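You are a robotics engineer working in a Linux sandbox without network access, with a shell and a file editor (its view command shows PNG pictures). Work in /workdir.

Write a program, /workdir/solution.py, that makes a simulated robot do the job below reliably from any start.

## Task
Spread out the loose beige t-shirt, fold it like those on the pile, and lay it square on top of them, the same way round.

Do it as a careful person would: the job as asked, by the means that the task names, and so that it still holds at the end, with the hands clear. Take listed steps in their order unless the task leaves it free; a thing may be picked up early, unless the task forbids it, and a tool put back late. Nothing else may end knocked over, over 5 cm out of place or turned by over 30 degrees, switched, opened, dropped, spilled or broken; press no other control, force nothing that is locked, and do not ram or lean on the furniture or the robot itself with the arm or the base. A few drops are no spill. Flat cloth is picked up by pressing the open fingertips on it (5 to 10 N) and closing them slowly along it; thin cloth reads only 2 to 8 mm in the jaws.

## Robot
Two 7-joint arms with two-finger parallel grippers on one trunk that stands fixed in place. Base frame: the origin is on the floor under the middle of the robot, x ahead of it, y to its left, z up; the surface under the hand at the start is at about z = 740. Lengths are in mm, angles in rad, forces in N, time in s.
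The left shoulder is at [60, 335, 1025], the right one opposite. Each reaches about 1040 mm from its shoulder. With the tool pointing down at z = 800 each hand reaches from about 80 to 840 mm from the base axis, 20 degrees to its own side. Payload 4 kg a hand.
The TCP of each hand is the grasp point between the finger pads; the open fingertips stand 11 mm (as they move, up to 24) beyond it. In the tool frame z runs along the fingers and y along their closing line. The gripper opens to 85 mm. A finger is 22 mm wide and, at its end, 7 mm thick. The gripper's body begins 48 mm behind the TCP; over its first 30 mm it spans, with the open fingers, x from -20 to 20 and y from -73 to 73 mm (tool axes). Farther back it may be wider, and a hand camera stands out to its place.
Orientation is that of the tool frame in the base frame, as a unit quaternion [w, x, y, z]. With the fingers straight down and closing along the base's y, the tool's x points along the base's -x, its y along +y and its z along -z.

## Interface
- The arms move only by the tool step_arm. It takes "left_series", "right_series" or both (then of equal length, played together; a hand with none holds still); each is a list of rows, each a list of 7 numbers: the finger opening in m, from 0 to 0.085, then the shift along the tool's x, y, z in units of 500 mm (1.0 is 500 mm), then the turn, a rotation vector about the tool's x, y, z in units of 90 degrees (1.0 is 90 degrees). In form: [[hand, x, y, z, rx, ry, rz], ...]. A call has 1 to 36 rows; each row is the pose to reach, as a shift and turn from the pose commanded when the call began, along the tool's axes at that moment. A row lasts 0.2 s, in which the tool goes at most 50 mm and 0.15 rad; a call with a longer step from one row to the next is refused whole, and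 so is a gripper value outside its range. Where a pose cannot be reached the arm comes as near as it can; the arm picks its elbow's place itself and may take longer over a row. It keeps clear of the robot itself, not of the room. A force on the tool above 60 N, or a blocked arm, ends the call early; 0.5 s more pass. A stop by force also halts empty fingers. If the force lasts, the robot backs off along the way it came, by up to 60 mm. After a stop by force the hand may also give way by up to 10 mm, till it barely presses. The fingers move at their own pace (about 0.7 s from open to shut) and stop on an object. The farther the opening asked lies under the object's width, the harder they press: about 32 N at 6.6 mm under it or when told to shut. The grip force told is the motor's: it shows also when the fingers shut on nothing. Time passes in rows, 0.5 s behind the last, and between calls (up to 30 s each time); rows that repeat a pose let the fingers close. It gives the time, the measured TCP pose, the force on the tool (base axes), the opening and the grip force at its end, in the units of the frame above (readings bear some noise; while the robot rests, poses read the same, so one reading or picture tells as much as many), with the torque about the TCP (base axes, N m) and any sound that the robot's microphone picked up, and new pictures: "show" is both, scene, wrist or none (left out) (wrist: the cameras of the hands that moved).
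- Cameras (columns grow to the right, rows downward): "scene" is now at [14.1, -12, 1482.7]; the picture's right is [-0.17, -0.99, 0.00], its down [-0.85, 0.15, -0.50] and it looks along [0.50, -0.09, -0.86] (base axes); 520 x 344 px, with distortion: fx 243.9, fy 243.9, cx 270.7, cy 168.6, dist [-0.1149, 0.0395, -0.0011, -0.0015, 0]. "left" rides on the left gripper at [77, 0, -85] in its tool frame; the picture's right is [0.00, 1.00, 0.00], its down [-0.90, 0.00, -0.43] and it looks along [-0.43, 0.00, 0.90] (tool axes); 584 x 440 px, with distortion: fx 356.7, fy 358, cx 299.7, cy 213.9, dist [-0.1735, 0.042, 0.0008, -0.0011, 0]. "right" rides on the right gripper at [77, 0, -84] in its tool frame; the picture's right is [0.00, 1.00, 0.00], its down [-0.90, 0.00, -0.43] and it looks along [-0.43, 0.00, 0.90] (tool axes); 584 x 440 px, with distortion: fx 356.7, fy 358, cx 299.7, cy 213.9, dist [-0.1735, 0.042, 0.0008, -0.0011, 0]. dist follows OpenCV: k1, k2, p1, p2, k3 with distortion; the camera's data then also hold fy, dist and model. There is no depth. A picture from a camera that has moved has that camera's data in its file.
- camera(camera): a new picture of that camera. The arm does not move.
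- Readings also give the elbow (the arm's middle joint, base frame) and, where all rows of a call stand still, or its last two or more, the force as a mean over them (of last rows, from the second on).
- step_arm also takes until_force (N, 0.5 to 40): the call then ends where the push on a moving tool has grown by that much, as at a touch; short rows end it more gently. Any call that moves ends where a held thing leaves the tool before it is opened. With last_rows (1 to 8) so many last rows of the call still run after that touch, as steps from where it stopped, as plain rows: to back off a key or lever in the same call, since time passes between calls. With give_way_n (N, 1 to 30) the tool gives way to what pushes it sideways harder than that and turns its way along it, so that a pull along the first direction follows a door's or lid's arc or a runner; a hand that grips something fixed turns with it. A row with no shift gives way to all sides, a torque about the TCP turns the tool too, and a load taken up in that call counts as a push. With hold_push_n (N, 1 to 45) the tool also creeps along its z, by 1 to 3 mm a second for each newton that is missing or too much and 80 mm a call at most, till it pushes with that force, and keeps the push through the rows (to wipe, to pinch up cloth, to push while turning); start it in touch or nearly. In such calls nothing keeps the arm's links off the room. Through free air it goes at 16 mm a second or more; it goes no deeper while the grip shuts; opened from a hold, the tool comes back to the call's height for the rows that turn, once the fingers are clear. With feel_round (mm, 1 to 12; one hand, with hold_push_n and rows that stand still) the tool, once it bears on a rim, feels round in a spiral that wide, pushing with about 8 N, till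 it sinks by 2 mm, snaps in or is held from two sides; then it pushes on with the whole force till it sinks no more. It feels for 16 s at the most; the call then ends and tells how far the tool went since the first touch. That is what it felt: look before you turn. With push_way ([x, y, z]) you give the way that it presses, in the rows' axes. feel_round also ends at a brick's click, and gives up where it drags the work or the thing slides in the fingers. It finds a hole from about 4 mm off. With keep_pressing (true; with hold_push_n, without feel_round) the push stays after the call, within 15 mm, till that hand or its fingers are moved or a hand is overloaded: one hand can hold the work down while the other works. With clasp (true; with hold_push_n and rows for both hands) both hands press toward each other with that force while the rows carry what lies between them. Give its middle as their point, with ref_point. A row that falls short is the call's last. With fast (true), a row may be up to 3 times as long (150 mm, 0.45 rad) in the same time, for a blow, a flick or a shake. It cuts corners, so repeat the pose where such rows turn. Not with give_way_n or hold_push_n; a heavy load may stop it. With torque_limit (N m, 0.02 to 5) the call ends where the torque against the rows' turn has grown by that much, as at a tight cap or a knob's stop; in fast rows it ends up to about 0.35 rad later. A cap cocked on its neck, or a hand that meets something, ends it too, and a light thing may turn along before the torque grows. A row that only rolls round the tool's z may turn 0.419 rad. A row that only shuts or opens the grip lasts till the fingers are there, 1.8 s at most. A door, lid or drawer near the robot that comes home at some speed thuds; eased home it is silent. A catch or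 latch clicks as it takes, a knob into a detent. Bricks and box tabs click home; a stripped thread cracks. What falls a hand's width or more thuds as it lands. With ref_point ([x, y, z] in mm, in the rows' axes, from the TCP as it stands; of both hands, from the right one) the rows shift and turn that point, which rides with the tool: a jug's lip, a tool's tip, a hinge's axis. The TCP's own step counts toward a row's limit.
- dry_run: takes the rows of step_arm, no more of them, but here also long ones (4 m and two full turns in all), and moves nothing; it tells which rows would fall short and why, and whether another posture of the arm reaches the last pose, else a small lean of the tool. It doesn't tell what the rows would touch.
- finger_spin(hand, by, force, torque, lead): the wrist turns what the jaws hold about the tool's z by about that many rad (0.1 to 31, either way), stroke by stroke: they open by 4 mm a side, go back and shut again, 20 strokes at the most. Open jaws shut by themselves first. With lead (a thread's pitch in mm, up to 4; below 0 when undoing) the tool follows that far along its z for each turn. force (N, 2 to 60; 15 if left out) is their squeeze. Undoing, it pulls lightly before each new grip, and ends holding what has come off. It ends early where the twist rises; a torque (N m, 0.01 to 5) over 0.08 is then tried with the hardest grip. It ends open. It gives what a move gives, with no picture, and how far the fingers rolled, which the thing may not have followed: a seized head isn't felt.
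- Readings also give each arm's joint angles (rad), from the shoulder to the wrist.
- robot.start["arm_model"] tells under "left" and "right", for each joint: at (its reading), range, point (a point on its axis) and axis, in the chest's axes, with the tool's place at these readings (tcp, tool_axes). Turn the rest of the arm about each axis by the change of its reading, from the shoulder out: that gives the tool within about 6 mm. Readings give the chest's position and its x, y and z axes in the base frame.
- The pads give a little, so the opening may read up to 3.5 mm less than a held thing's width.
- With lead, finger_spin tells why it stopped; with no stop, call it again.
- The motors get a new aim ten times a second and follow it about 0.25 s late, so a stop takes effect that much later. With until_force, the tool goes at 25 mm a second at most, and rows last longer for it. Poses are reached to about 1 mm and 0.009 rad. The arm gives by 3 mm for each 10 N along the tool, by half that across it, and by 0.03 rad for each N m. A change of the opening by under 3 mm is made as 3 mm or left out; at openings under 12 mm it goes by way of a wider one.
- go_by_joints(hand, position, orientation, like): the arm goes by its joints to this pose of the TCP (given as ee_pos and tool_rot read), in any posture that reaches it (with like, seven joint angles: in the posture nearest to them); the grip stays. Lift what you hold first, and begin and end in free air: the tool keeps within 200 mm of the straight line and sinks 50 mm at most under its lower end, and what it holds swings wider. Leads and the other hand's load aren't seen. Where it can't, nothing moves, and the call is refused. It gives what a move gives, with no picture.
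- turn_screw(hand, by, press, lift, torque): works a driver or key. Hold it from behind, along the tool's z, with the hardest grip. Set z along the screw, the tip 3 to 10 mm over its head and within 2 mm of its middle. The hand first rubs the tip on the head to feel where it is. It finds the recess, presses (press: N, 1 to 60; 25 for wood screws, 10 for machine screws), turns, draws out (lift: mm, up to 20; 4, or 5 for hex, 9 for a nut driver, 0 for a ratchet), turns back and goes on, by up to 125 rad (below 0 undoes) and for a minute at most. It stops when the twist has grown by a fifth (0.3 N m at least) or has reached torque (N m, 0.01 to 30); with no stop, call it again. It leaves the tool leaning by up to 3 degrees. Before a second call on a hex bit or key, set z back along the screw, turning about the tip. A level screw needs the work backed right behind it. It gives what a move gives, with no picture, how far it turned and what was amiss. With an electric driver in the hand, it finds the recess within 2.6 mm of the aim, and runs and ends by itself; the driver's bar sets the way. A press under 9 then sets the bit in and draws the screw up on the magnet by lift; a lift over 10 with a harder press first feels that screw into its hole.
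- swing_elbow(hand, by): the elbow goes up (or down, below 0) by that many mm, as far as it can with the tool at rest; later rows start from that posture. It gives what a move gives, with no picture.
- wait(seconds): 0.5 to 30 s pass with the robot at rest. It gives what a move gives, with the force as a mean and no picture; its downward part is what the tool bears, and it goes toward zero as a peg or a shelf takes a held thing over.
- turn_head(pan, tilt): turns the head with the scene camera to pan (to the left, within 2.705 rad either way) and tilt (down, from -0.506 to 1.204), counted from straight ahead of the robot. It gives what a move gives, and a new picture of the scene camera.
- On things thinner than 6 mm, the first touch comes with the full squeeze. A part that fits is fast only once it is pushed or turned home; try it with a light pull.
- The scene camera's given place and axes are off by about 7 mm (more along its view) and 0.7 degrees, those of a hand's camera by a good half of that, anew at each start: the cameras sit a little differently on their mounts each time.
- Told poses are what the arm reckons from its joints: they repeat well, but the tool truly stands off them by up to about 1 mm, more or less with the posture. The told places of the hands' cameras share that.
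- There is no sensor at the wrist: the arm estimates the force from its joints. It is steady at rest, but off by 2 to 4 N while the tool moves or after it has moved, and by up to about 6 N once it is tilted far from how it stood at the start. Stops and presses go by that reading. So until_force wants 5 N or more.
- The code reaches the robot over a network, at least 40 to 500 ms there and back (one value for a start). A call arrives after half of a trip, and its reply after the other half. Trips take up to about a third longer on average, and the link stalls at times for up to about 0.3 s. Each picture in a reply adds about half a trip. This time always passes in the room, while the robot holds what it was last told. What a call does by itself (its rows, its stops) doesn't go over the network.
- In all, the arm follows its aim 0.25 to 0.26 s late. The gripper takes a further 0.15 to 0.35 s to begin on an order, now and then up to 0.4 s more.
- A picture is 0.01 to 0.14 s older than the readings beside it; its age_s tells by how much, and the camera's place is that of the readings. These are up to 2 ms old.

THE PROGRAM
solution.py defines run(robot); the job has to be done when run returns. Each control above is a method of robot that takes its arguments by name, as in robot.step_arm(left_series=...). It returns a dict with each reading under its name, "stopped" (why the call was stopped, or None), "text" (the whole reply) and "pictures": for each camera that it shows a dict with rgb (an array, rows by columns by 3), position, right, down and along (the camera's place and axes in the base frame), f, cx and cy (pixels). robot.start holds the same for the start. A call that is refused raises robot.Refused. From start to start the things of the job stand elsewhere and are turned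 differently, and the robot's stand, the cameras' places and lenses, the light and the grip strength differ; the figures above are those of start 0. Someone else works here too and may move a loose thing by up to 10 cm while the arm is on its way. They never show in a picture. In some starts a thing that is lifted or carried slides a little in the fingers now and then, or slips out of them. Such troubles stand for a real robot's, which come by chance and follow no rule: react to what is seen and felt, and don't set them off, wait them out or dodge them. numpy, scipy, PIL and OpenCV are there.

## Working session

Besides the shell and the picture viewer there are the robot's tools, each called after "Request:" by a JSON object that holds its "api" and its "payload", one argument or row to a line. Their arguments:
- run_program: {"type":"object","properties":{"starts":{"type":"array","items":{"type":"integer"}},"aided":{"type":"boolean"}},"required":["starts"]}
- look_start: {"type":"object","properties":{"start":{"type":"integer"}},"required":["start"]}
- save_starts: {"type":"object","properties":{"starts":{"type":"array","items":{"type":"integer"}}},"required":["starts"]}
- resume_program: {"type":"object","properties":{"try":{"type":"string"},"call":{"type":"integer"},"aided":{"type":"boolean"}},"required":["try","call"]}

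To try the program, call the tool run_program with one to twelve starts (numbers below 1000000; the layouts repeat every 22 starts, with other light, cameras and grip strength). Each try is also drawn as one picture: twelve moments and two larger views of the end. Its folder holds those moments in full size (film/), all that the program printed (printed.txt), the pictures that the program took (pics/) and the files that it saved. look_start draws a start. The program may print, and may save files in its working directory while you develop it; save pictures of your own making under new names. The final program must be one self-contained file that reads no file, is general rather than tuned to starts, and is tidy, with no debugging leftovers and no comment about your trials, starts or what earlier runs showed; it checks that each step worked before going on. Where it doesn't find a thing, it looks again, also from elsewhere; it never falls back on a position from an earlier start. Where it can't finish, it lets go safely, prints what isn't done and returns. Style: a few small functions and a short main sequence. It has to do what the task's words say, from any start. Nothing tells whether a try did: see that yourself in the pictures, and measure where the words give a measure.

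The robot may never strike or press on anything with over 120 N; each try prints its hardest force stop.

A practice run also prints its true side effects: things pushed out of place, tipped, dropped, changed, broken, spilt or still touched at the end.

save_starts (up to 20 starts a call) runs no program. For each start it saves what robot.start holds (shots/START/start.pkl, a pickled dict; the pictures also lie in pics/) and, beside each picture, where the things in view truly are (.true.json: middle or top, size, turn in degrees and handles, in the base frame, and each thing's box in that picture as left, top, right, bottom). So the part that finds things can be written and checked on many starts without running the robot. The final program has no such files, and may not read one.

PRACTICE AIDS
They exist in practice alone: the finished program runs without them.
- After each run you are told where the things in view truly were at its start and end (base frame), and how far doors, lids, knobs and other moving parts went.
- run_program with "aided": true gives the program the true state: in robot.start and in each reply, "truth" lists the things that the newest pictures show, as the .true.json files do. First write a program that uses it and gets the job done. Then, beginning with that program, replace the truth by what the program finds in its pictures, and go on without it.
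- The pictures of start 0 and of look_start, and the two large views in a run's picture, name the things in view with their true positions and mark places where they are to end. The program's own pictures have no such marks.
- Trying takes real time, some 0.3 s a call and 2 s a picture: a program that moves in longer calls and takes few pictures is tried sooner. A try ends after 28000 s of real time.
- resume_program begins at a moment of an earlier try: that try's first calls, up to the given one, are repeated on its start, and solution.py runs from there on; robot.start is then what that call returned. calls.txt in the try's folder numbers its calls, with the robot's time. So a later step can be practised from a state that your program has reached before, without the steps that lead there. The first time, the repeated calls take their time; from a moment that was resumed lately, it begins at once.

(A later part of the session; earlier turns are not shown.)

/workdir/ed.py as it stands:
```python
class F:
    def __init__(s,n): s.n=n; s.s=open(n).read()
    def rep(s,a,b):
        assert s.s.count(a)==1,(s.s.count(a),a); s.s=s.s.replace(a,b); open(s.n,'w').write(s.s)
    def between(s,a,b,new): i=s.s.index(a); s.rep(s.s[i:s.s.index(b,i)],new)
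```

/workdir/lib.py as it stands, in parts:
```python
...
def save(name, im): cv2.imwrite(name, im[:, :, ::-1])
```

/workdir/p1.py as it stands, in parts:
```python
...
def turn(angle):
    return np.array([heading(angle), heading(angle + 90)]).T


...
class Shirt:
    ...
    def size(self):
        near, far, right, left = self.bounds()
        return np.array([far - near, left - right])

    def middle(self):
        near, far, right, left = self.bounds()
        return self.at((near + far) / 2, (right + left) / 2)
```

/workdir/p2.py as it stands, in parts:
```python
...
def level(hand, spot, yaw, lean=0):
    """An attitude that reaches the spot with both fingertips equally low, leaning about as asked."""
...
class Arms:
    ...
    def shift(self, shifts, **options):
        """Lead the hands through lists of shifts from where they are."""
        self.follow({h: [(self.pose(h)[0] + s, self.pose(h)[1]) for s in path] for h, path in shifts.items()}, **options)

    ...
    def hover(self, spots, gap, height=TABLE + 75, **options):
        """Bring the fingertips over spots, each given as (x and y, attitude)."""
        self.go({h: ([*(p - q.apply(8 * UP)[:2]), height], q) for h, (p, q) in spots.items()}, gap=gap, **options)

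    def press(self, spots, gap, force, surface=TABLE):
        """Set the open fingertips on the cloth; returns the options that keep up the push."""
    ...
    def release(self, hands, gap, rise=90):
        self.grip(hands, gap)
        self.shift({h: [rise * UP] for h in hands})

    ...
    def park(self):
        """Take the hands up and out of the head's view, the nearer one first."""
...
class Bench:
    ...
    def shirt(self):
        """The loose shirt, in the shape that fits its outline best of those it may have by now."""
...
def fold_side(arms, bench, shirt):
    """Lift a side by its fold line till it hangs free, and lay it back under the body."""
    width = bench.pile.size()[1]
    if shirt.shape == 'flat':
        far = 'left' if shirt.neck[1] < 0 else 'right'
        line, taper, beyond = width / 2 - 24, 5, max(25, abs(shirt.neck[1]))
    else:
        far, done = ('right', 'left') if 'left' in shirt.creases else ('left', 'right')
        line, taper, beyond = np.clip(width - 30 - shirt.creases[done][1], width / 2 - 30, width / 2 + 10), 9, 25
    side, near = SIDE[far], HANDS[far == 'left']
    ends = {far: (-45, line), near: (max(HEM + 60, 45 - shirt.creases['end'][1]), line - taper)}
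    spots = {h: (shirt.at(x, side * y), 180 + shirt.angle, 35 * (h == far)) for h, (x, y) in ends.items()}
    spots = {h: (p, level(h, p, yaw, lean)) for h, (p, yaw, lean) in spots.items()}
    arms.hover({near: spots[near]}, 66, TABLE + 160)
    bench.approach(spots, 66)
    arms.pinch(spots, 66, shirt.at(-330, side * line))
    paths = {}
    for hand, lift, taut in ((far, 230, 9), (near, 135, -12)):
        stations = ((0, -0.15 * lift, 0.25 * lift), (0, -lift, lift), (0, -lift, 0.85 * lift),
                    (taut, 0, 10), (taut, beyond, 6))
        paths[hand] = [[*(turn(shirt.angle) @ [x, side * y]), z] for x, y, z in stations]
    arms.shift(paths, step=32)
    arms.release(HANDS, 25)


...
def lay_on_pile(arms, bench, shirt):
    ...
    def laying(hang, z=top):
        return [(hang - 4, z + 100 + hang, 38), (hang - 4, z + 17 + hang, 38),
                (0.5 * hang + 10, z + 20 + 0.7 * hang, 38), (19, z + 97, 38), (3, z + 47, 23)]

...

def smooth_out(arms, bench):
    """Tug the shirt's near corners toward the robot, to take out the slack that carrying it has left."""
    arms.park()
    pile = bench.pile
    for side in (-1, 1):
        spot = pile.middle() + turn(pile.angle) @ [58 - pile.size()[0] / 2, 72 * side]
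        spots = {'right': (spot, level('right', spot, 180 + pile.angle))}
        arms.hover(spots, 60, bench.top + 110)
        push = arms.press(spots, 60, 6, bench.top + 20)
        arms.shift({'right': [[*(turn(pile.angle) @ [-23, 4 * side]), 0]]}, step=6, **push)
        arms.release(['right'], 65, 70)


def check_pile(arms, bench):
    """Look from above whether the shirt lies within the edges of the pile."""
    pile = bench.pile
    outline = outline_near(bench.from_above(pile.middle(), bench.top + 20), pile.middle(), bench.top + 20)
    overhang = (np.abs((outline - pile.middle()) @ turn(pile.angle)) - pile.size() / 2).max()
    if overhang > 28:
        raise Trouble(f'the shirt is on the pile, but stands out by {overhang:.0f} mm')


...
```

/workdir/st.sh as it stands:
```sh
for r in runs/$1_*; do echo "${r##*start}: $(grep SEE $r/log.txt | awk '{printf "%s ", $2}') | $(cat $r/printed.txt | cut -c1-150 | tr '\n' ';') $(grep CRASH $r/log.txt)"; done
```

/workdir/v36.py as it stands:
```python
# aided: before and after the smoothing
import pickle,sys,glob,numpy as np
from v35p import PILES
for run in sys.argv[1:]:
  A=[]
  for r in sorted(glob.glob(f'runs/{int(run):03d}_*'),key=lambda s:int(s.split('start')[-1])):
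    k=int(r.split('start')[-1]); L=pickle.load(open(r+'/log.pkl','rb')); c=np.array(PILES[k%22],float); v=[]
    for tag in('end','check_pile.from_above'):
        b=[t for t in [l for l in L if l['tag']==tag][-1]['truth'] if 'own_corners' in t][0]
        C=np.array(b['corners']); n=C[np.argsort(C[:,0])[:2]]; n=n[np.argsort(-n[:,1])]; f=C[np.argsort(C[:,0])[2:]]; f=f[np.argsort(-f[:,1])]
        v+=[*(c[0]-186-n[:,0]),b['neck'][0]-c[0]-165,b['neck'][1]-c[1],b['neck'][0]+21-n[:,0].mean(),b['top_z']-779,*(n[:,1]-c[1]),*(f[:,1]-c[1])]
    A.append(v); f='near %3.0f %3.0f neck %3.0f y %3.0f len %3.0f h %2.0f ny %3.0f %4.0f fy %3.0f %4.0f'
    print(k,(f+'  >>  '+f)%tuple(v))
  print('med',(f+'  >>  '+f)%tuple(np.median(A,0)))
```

View /workdir/pics/s.png

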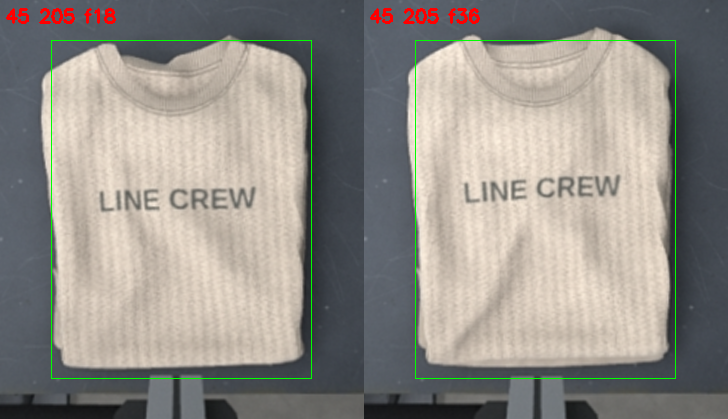

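```bash
cd /workdir && python - <<'E'
from ed import F
f=F('p2.py')
f.between("def smooth_out(","def check_pile(",'''def smooth_out(arms, bench):
    """Tug each corner of the shirt toward its end of the pile, to take out the slack that carrying it has left."""
    arms.park()
    pile = bench.pile
    for end, side in ((-1, -1), (-1, 1), (1, 1), (1, -1)):
        spot = pile.middle() + turn(pile.angle) @ [end * (pile.size()[0] / 2 - 56), side * 85]
        spots = {'right': (spot, level('right', spot, 180 + pile.angle))}
        arms.hover(spots, 44, bench.top + 110)
        push = arms.press(spots, 44, 6, bench.top + 18)
        arms.shift({'right': [[*(turn(pile.angle) @ [24 * end, -3 * end * side]), 0]]}, step=6, **push)
        arms.release(['right'], 49, 70)


''')
f.rep("(0.5 * hang + 10, z + 20 + 0.7 * hang, 38), (19, z + 97, 38), (3, z + 47, 23)]","(0.5 * hang + 14, z + 20 + 0.7 * hang, 38), (27, z + 97, 38), (11, z + 47, 23)]")
f.rep("line, taper, beyond = width / 2 - 24, 5,","line, taper, beyond = width / 2 - 25, 4,")
f.rep("np.clip(width - 30 - shirt.creases[done][1], width / 2 - 30, width / 2 + 10), 9, 25","np.clip(width - 33 - shirt.creases[done][1], width / 2 - 32, width / 2 + 8), 8, 25")
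E
cat p1.py p2.py dbg.py > solution.py; python mock.py 2>&1 | tail -5; grep -c . /tmp/m/log.txt; grep "CRASH\|smooth_out.shift" /tmp/m/log.txt | cut -c1-200
```

```text
180
[148] smooth_out.smooth_out.shift t=241.6 real=0 l:[560, 480, 1120] F[0, 0, 0] g30.0 J[0, 0, 0, 0] r:[277, -585, 817] F[0, 0, 0] g44.0 J[0, 0, 0, 0] 
[154] smooth_out.smooth_out.shift t=250.4 real=0 l:[560, 480, 1120] F[0, 0, 0] g30.0 J[0, 0, 0, 0] r:[279, -409, 817] F[0, 0, 0] g44.0 J[0, 0, 0, 0] 
[160] smooth_out.smooth_out.shift t=259.6 real=0 l:[560, 480, 1120] F[0, 0, 0] g30.0 J[0, 0, 0, 0] r:[570, -416, 817] F[0, 0, 0] g44.0 J[0, 0, 0, 0] 
[166] smooth_out.smooth_out.shift t=268.4 real=0 l:[560, 480, 1120] F[0, 0, 0] g30.0 J[0, 0, 0, 0] r:[570, -580, 817] F[0, 0, 0] g44.0 J[0, 0, 0, 0] 
```

Request:
{"api": "run_program", "payload": {
  "starts": [214,215,216,217,218,219,220,221,222,223,224,229],
  "aided": true
}}

```text
start 214: the program ran to its end; ended at 428 s after 157 calls; force stops 0; side effects: none; picture: runs/046_start214/film.png
truly, at the start (base frame, mm): beige t-shirt middle [432.0, 19.0, 745.0], its own corners (two of the hem, then the upper outer ends) [[444.0, 353.0, 748.0], [679.0, -84.0, 742.0], [398.0, -145.0, 752.0], [489.0, 342.0, 741.0]], the middle of its top edge [621.0, -20.0, 742.0], 54% lying open; folded beige t-shirt middle [419.0, -494.0, 769.0], turned -89.0 degrees; folded beige t-shirt middle [436.0, -489.0, 749.0], turned -91.0 degrees
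truly, at the end (base frame, mm): beige t-shirt middle [398.0, -491.0, 792.0], its own corners (two of the hem, then the upper outer ends) [[516.0, -420.0, 781.0], [511.0, -516.0, 789.0], [483.0, -409.0, 795.0], [468.0, -521.0, 802.0]], the middle of its top edge [583.0, -490.0, 781.0], 29% lying open; folded beige t-shirt middle [419.0, -494.0, 769.0], turned -89.0 degrees; blue laundry tote middle [695.0, 550.0, 782.0], turned 0.0 degrees; folded beige t-shirt middle [436.0, -489.0, 749.0], turned -91.0 degrees

start 215: the program ran to its end; ended at 397 s after 157 calls; force stops 0; side effects: none; picture: runs/046_start215/film.png
truly, at the start (base frame, mm): beige t-shirt middle [500.0, 26.0, 745.0], its own corners (two of the hem, then the upper outer ends) [[517.0, 360.0, 748.0], [746.0, -80.0, 742.0], [465.0, -137.0, 752.0], [562.0, 348.0, 741.0]], the middle of its top edge [689.0, -16.0, 742.0], 54% lying open; folded beige t-shirt middle [419.0, -494.0, 769.0], turned -89.0 degrees; folded beige t-shirt middle [436.0, -489.0, 749.0], turned -91.0 degrees
truly, at the end (base frame, mm): beige t-shirt middle [405.0, -500.0, 792.0], its own corners (two of the hem, then the upper outer ends) [[499.0, -422.0, 782.0], [522.0, -557.0, 785.0], [481.0, -431.0, 801.0], [479.0, -545.0, 791.0]], the middle of its top edge [583.0, -506.0, 781.0], 29% lying open; folded beige t-shirt middle [419.0, -494.0, 769.0], turned -89.0 degrees; blue laundry tote middle [695.0, 550.0, 782.0], turned 0.0 degrees; folded beige t-shirt middle [436.0, -489.0, 749.0], turned -91.0 degrees

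start 216: the program ran to its end; ended at 385 s after 158 calls; force stops 0; side effects: none; picture: runs/046_start216/film.png
truly, at the start (base frame, mm): beige t-shirt middle [490.0, -95.0, 745.0], its own corners (two of the hem, then the upper outer ends) [[515.0, 238.0, 748.0], [733.0, -208.0, 742.0], [450.0, -258.0, 752.0], [560.0, 225.0, 741.0]], the middle of its top edge [678.0, -142.0, 742.0], 54% lying open; folded beige t-shirt middle [469.0, -594.0, 769.0], turned -89.0 degrees; folded beige t-shirt middle [486.0, -589.0, 749.0], turned -91.0 degrees
truly, at the end (base frame, mm): beige t-shirt middle [456.0, -597.0, 792.0], its own corners (two of the hem, then the upper outer ends) [[577.0, -545.0, 783.0], [560.0, -645.0, 790.0], [545.0, -557.0, 803.0], [532.0, -637.0, 793.0]], the middle of its top edge [634.0, -599.0, 781.0], 28% lying open; folded beige t-shirt middle [469.0, -594.0, 769.0], turned -89.0 degrees; folded beige t-shirt middle [486.0, -589.0, 749.0], turned -91.0 degrees; blue laundry tote middle [745.0, 450.0, 782.0], turned 0.0 degrees

start 217: the program ran to its end; ended at 380 s after 157 calls; force stops 0; side effects: none; picture: runs/046_start217/film.png
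truly, at the start (base frame, mm): beige t-shirt middle [446.0, 62.0, 745.0], its own corners (two of the hem, then the upper outer ends) [[457.0, 396.0, 748.0], [693.0, -40.0, 742.0], [413.0, -102.0, 752.0], [502.0, 385.0, 741.0]], the middle of its top edge [635.0, 23.0, 742.0], 54% lying open; folded beige t-shirt middle [419.0, -494.0, 769.0], turned -89.0 degrees
truly, at the end (base frame, mm): beige t-shirt middle [406.0, -499.0, 792.0], its own corners (two of the hem, then the upper outer ends) [[522.0, -433.0, 784.0], [511.0, -528.0, 795.0], [483.0, -435.0, 797.0], [472.0, -552.0, 797.0]], the middle of its top edge [581.0, -492.0, 781.0], 29% lying open; folded beige t-shirt middle [419.0, -494.0, 769.0], turned -89.0 degrees; blue laundry tote middle [695.0, 550.0, 782.0], turned 0.0 degrees; folded beige t-shirt middle [436.0, -489.0, 749.0], turned -91.0 degrees

start 218: the program ran to its end; ended at 391 s after 157 calls; force stops 0; side effects: none; picture: runs/046_start218/film.png
truly, at the start (base frame, mm): beige t-shirt middle [491.0, -41.0, 745.0], its own corners (two of the hem, then the upper outer ends) [[486.0, 293.0, 748.0], [743.0, -131.0, 742.0], [466.0, -206.0, 752.0], [532.0, 284.0, 741.0]], the middle of its top edge [682.0, -70.0, 742.0], 54% lying open; folded beige t-shirt middle [419.0, -544.0, 769.0], turned -89.0 degrees; folded beige t-shirt middle [436.0, -539.0, 749.0], turned -91.0 degrees
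truly, at the end (base frame, mm): beige t-shirt middle [408.0, -548.0, 792.0], its own corners (two of the hem, then the upper outer ends) [[531.0, -485.0, 782.0], [524.0, -585.0, 784.0], [490.0, -487.0, 795.0], [476.0, -601.0, 794.0]], the middle of its top edge [584.0, -545.0, 781.0], 29% lying open; blue laundry tote middle [695.0, 500.0, 782.0], turned 0.0 degrees; folded beige t-shirt middle [419.0, -544.0, 769.0], turned -89.0 degrees; folded beige t-shirt middle [436.0, -539.0, 749.0], turned -91.0 degrees

start 219: the program ran to its end; ended at 387 s after 157 calls; force stops 0; side effects: none; picture: runs/046_start219/film.png
truly, at the start (base frame, mm): beige t-shirt middle [448.0, 28.0, 745.0], its own corners (two of the hem, then the upper outer ends) [[490.0, 359.0, 748.0], [685.0, -97.0, 742.0], [400.0, -133.0, 752.0], [534.0, 344.0, 741.0]], the middle of its top edge [633.0, -29.0, 742.0], 54% lying open; blue laundry tote middle [695.0, 550.0, 782.0], turned 0.0 degrees
truly, at the end (base frame, mm): beige t-shirt middle [397.0, -495.0, 792.0], its own corners (two of the hem, then the upper outer ends) [[511.0, -389.0, 781.0], [529.0, -583.0, 786.0], [468.0, -458.0, 796.0], [451.0, -540.0, 787.0]], the middle of its top edge [588.0, -473.0, 781.0], 31% lying open; folded beige t-shirt middle [419.0, -494.0, 769.0], turned -89.0 degrees; blue laundry tote middle [695.0, 550.0, 782.0], turned 0.0 degrees; folded beige t-shirt middle [436.0, -489.0, 749.0], turned -91.0 degrees

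start 220: the program ran to its end; ended at 426 s after 158 calls; force stops 0; side effects: none; picture: runs/046_start220/film.png
truly, at the start (base frame, mm): beige t-shirt middle [467.0, -50.0, 745.0], its own corners (two of the hem, then the upper outer ends) [[486.0, 284.0, 748.0], [712.0, -157.0, 742.0], [431.0, -213.0, 752.0], [531.0, 272.0, 741.0]], the middle of its top edge [656.0, -93.0, 742.0], 54% lying open; folded beige t-shirt middle [469.0, -594.0, 769.0], turned -89.0 degrees; folded beige t-shirt middle [486.0, -589.0, 749.0], turned -91.0 degrees
truly, at the end (base frame, mm): beige t-shirt middle [453.0, -601.0, 793.0], its own corners (two of the hem, then the upper outer ends) [[590.0, -529.0, 783.0], [560.0, -640.0, 789.0], [537.0, -539.0, 804.0], [515.0, -664.0, 800.0]], the middle of its top edge [631.0, -593.0, 781.0], 28% lying open; folded beige t-shirt middle [469.0, -594.0, 769.0], turned -89.0 degrees; folded beige t-shirt middle [486.0, -589.0, 749.0], turned -91.0 degrees; blue laundry tote middle [745.0, 450.0, 782.0], turned 0.0 degrees

start 221: the program ran to its end; ended at 416 s after 173 calls; force stops 0; side effects: none; picture: runs/046_start221/film.png
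truly, at the start (base frame, mm): beige t-shirt middle [452.0, 80.0, 745.0], its own corners (two of the hem, then the upper outer ends) [[456.0, 414.0, 748.0], [702.0, -17.0, 742.0], [423.0, -85.0, 752.0], [502.0, 404.0, 741.0]], the middle of its top edge [643.0, 45.0, 742.0], 54% lying open; folded beige t-shirt middle [419.0, -444.0, 769.0], turned -89.0 degrees; folded beige t-shirt middle [436.0, -439.0, 749.0], turned -91.0 degrees
truly, at the end (base frame, mm): beige t-shirt middle [413.0, -442.0, 792.0], its own corners (two of the hem, then the upper outer ends) [[535.0, -394.0, 786.0], [539.0, -502.0, 787.0], [482.0, -409.0, 787.0], [500.0, -487.0, 797.0]], the middle of its top edge [569.0, -445.0, 781.0], 29% lying open; folded beige t-shirt middle [419.0, -444.0, 769.0], turned -89.0 degrees; folded beige t-shirt middle [436.0, -439.0, 749.0], turned -91.0 degrees; blue laundry tote middle [695.0, 600.0, 782.0], turned 0.0 degrees

start 222: the program ran to its end; ended at 419 s after 157 calls; force stops 0; side effects: none; picture: runs/046_start222/film.png
truly, at the start (base frame, mm): beige t-shirt middle [466.0, 31.0, 745.0], its own corners (two of the hem, then the upper outer ends) [[445.0, 365.0, 748.0], [722.0, -47.0, 742.0], [449.0, -135.0, 752.0], [491.0, 358.0, 741.0]], the middle of its top edge [658.0, 11.0, 742.0], 54% lying open; folded beige t-shirt middle [419.0, -494.0, 769.0], turned -89.0 degrees; folded beige t-shirt middle [436.0, -489.0, 749.0], turned -91.0 degrees; blue laundry tote middle [695.0, 550.0, 782.0], turned 0.0 degrees
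truly, at the end (base frame, mm): beige t-shirt middle [402.0, -500.0, 792.0], its own corners (two of the hem, then the upper outer ends) [[514.0, -437.0, 786.0], [518.0, -532.0, 788.0], [481.0, -435.0, 801.0], [475.0, -558.0, 793.0]], the middle of its top edge [580.0, -500.0, 781.0], 28% lying open; folded beige t-shirt middle [419.0, -494.0, 769.0], turned -89.0 degrees; blue laundry tote middle [695.0, 550.0, 782.0], turned 0.0 degrees; folded beige t-shirt middle [436.0, -489.0, 749.0], turned -91.0 degrees

start 223: the program ran to its end; ended at 407 s after 157 calls; force stops 0; side effects: none; picture: runs/046_start223/film.png
truly, at the start (base frame, mm): beige t-shirt middle [502.0, 20.0, 745.0], its own corners (two of the hem, then the upper outer ends) [[522.0, 354.0, 748.0], [747.0, -88.0, 742.0], [465.0, -143.0, 752.0], [567.0, 342.0, 741.0]], the middle of its top edge [691.0, -23.0, 742.0], 54% lying open; folded beige t-shirt middle [469.0, -494.0, 769.0], turned -89.0 degrees; folded beige t-shirt middle [486.0, -489.0, 749.0], turned -91.0 degrees
truly, at the end (base frame, mm): beige t-shirt middle [457.0, -499.0, 792.0], its own corners (two of the hem, then the upper outer ends) [[579.0, -436.0, 783.0], [569.0, -552.0, 786.0], [535.0, -429.0, 797.0], [534.0, -553.0, 797.0]], the middle of its top edge [637.0, -509.0, 781.0], 29% lying open; folded beige t-shirt middle [469.0, -494.0, 769.0], turned -89.0 degrees; folded beige t-shirt middle [486.0, -489.0, 749.0], turned -91.0 degrees; blue laundry tote middle [745.0, 550.0, 782.0], turned 0.0 degrees

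start 224: the program ran to its end; ended at 41 s after 17 calls; force stops 0; side effects: none; picture: runs/046_start224/film.png
truly, at the start (base frame, mm): beige t-shirt middle [511.0, 1.0, 745.0], its own corners (two of the hem, then the upper outer ends) [[524.0, 335.0, 748.0], [759.0, -102.0, 742.0], [478.0, -163.0, 752.0], [570.0, 324.0, 741.0]], the middle of its top edge [701.0, -38.0, 742.0], 54% lying open; folded beige t-shirt middle [419.0, -494.0, 769.0], turned -89.0 degrees; blue laundry tote middle [695.0, 550.0, 782.0], turned 0.0 degrees; folded beige t-shirt middle [436.0, -489.0, 749.0], turned -91.0 degrees
truly, at the end (base frame, mm): beige t-shirt middle [511.0, 1.0, 745.0], its own corners (two of the hem, then the upper outer ends) [[524.0, 335.0, 748.0], [759.0, -102.0, 742.0], [478.0, -163.0, 752.0], [570.0, 324.0, 741.0]], the middle of its top edge [701.0, -38.0, 742.0], 54% lying open; folded beige t-shirt middle [419.0, -494.0, 769.0], turned -89.0 degrees; blue laundry tote middle [695.0, 550.0, 782.0], turned 0.0 degrees; folded beige t-shirt middle [436.0, -489.0, 749.0], turned -91.0 degrees
Not done: the left camera shows no cloth where it should

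start 229: the program ran to its end; ended at 399 s after 157 calls; force stops 0; side effects: none; picture: runs/046_start229/film.png
truly, at the start (base frame, mm): beige t-shirt middle [461.0, 156.0, 745.0], its own corners (two of the hem, then the upper outer ends) [[478.0, 490.0, 748.0], [707.0, 50.0, 742.0], [426.0, -7.0, 752.0], [523.0, 478.0, 741.0]], the middle of its top edge [650.0, 114.0, 742.0], 54% lying open; folded beige t-shirt middle [419.0, -394.0, 769.0], turned -89.0 degrees; folded beige t-shirt middle [436.0, -389.0, 749.0], turned -91.0 degrees; blue laundry tote middle [695.0, 650.0, 782.0], turned 0.0 degrees
truly, at the end (base frame, mm): beige t-shirt middle [407.0, -394.0, 792.0], its own corners (two of the hem, then the upper outer ends) [[528.0, -365.0, 781.0], [528.0, -455.0, 784.0], [477.0, -338.0, 790.0], [489.0, -460.0, 797.0]], the middle of its top edge [582.0, -385.0, 781.0], 27% lying open; folded beige t-shirt middle [419.0, -394.0, 769.0], turned -89.0 degrees; folded beige t-shirt middle [436.0, -389.0, 749.0], turned -91.0 degrees; blue laundry tote middle [695.0, 650.0, 782.0], turned 0.0 degrees
```

```bash
cd /workdir; sh st.sh 046 2>&1 | tail -14; mv runs/046_start224 runs/x046_224; python v36.py 46; python v31.py 46 2>/dev/null; python v34.py 46; cat runs/046_start221/printed.txt; python v35.py 6 46; python - <<'E'
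import pickle,numpy as np,cv2
from lib import save
L=pickle.load(open('runs/x046_224/log.pkl','rb'))
ims=[]
for l in L:
    for c,p in l['pictures'].items():
        im=cv2.resize(p['rgb'],(400,300)); cv2.putText(im,f"{l['n']} {c}",(5,20),0,.6,(255,0,0),2); ims.append(im)
while len(ims)%4: ims.append(ims[0]*0)
save('pics/a.png',np.vstack([np.hstack(ims[i:i+4]) for i in range(0,len(ims),4)]))
E
```

```text
214: heaped heaped hem flat flat left strip folded  |  
215: heaped heaped hem flat flat left strip folded  |  
216: heaped heaped hem flat flat left strip folded  |  
217: heaped heaped hem flat flat left strip folded  |  
218: heaped heaped hem flat flat left strip folded  |  
219: heaped heaped hem flat flat left strip folded  |  
220: heaped heaped hem flat flat left strip folded  |  
221: heaped heaped hem flat flat right strip folded  |  
222: heaped heaped hem flat flat left strip folded  |  
223: heaped heaped hem flat flat left strip folded  |  
224:  | Not done: the left camera shows no cloth where it should; 
229: heaped heaped hem flat flat right strip folded  |  
214 near   7 -15 neck -18 y  -1 len 350 h 45 ny 117 -136 fy 145 -125  >>  near  12 -10 neck  -1 y   4 len 372 h 38 ny 116 -138 fy 148 -129
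215 near -10 -12 neck  -4 y  -9 len 357 h 43 ny 116 -127 fy 141 -150  >>  near  -6  -8 neck  -1 y -12 len 364 h 36 ny 117 -127 fy 139 -152
216 near -16  -7 neck  -9 y  -5 len 352 h 49 ny 127 -123 fy 135 -145  >>  near -14  -5 neck   0 y  -5 len 362 h 41 ny 126 -122 fy 136 -148
217 near  -1 -19 neck -18 y   2 len 344 h 50 ny 114 -139 fy 133 -137  >>  near   2 -15 neck  -3 y   2 len 362 h 41 ny 113 -141 fy 137 -132
218 near  -4 -14 neck -25 y  -2 len 338 h 50 ny 120 -134 fy 138 -130  >>  near  -1 -13 neck   0 y  -1 len 365 h 41 ny 120 -135 fy 146 -131
219 near   2  -6 neck  -4 y  17 len 366 h 47 ny 127 -143 fy 150 -128  >>  near  -1 -16 neck   4 y  21 len 368 h 39 ny 134 -152 fy 152 -131
220 near -11  -7 neck -14 y   1 len 349 h 48 ny 125 -134 fy 133 -140  >>  near  -4  -5 neck  -3 y   1 len 364 h 41 ny 121 -134 fy 140 -143
221 near  -7 -33 neck -27 y   5 len 325 h 49 ny 121 -138 fy 150 -143  >>  near  -6 -32 neck -15 y  -1 len 338 h 38 ny 123 -140 fy 144 -140
222 near  -3  -9 neck -16 y  -4 len 350 h 48 ny 119 -138 fy 133 -136  >>  near   0  -7 neck  -4 y  -6 len 364 h 40 ny 117 -138 fy 128 -150
223 near -14 -13 neck  -3 y -11 len 356 h 47 ny 116 -137 fy 134 -150  >>  near  -6 -13 neck   3 y -15 len 366 h 40 ny 113 -136 fy 139 -137
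229 near  -2 -20 neck  -8 y  13 len 353 h 45 ny 119 -133 fy 141 -122  >>  near  -1 -16 neck  -2 y   9 len 362 h 39 ny 117 -134 fy 141 -126
med near  -4 -13 neck -14 y  -1 len 350 h 48 ny 119 -136 fy 138 -137  >>  near  -1 -13 neck  -1 y  -1 len 364 h 40 ny 117 -136 fy 140 -137
214 near  nan peak    2 neck   -2 | left   -1 right  -12 | max l   10 r   -8 | size  373  288  table  380  284
215 near  nan peak   -4 neck   -4 | left   -3 right   -1 | max l    3 r    5 | size  367  294  table  370  288
216 near  nan peak    0 neck   -2 | left   -5 right   -1 | max l   -2 r    4 | size  375  287  table  367  282
217 near  nan peak    4 neck   -3 | left   -5 right    3 | max l    1 r    6 | size  373  293  table  377  286
218 near  nan peak    2 neck   -2 | left   -5 right   -0 | max l    2 r    5 | size  373  293  table  377  284
219 near  -19 peak   10 neck    6 | left    7 right    4 | max l   11 r   12 | size  385  309  table  376  288
220 near  nan peak    2 neck   -3 | left   -5 right    2 | max l   -0 r    7 | size  373  293  table  368  283
221 near  nan peak   -3 neck   -6 | left    1 right   -1 | max l    8 r    7 | size  363  301  table  370  293
222 near  nan peak   -4 neck   -8 | left   -9 right   -1 | max l   -4 r    7 | size  369  289  table  372  284
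223 near  nan peak    2 neck    2 | left   -7 right    1 | max l   -2 r   10 | size  373  294  table  373  282
229 near  nan peak   -4 neck   -2 | left   -7 right   -5 | max l    2 r   -1 | size  363  287  table  374  278
run 46 median [ nan   2.  -2.  -5.  -1.   2.   6. 373. 293. 373. 284.]
214 hang  248  239  240 | neck   97   87   89 | near y    2 >  -12 | neck y  -10 >   -3 | air: neck   98  -32 centre  -10  -92 y    2
215 hang  255  241  242 | neck   90   92   94 | near y   -1 >   -8 | neck y   -7 >  -12 | air: neck   96  -14 centre  -14  -96 y   -6
216 hang  256  243  243 | neck   78   86   88 | near y   -2 >   -0 | neck y   -0 >   -8 | air: neck   89   -8 centre  -18  -96 y   -3
217 hang  246  232  232 | neck  100   90   90 | near y   -2 >  -16 | neck y   -5 >   -1 | air: neck   98  -30 centre   -8  -89 y   -1
218 hang  244  226  227 | neck  110   88   90 | near y   -0 >   -8 | neck y   -6 >   -4 | air: neck  102  -30 centre   -8  -84 y   -2
219 hang  254  250  252 | neck   91   92   94 | near y   10 >   -6 | neck y   10 >   20 | air: neck   98  -15 centre  -16 -106 y   -2
220 hang  256  245  246 | neck   84   80   82 | near y   10 >   -7 | neck y   -2 >   -2 | air: neck   95  -31 centre  -15 -102 y   -6
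221 hang  232  210  211 | neck  109   92   93 | near y  -16 >  -16 | neck y    1 >   -2 | air: neck   98  -32 centre   -4  -80 y    1
222 hang  246  232  233 | neck  100   95   96 | near y   -4 >  -12 | neck y   -4 >   -6 | air: neck  102   -7 centre   -8  -89 y   -4
223 hang  245  234  230 | neck   99   99  104 | near y   -2 >  -11 | neck y  -10 >  -12 | air: neck  100   -6 centre  -10  -88 y   -3
229 hang  246  234  236 | neck   94   95   96 | near y   -3 >   -6 | neck y   14 >   14 | air: neck  100  -21 centre  -10  -93 y    2
run 46 median [246. 234. 236.  97.  92.  93.  -2.  -8.  -4.  -3.  98. -21. -10. -92.
  -2.]
```

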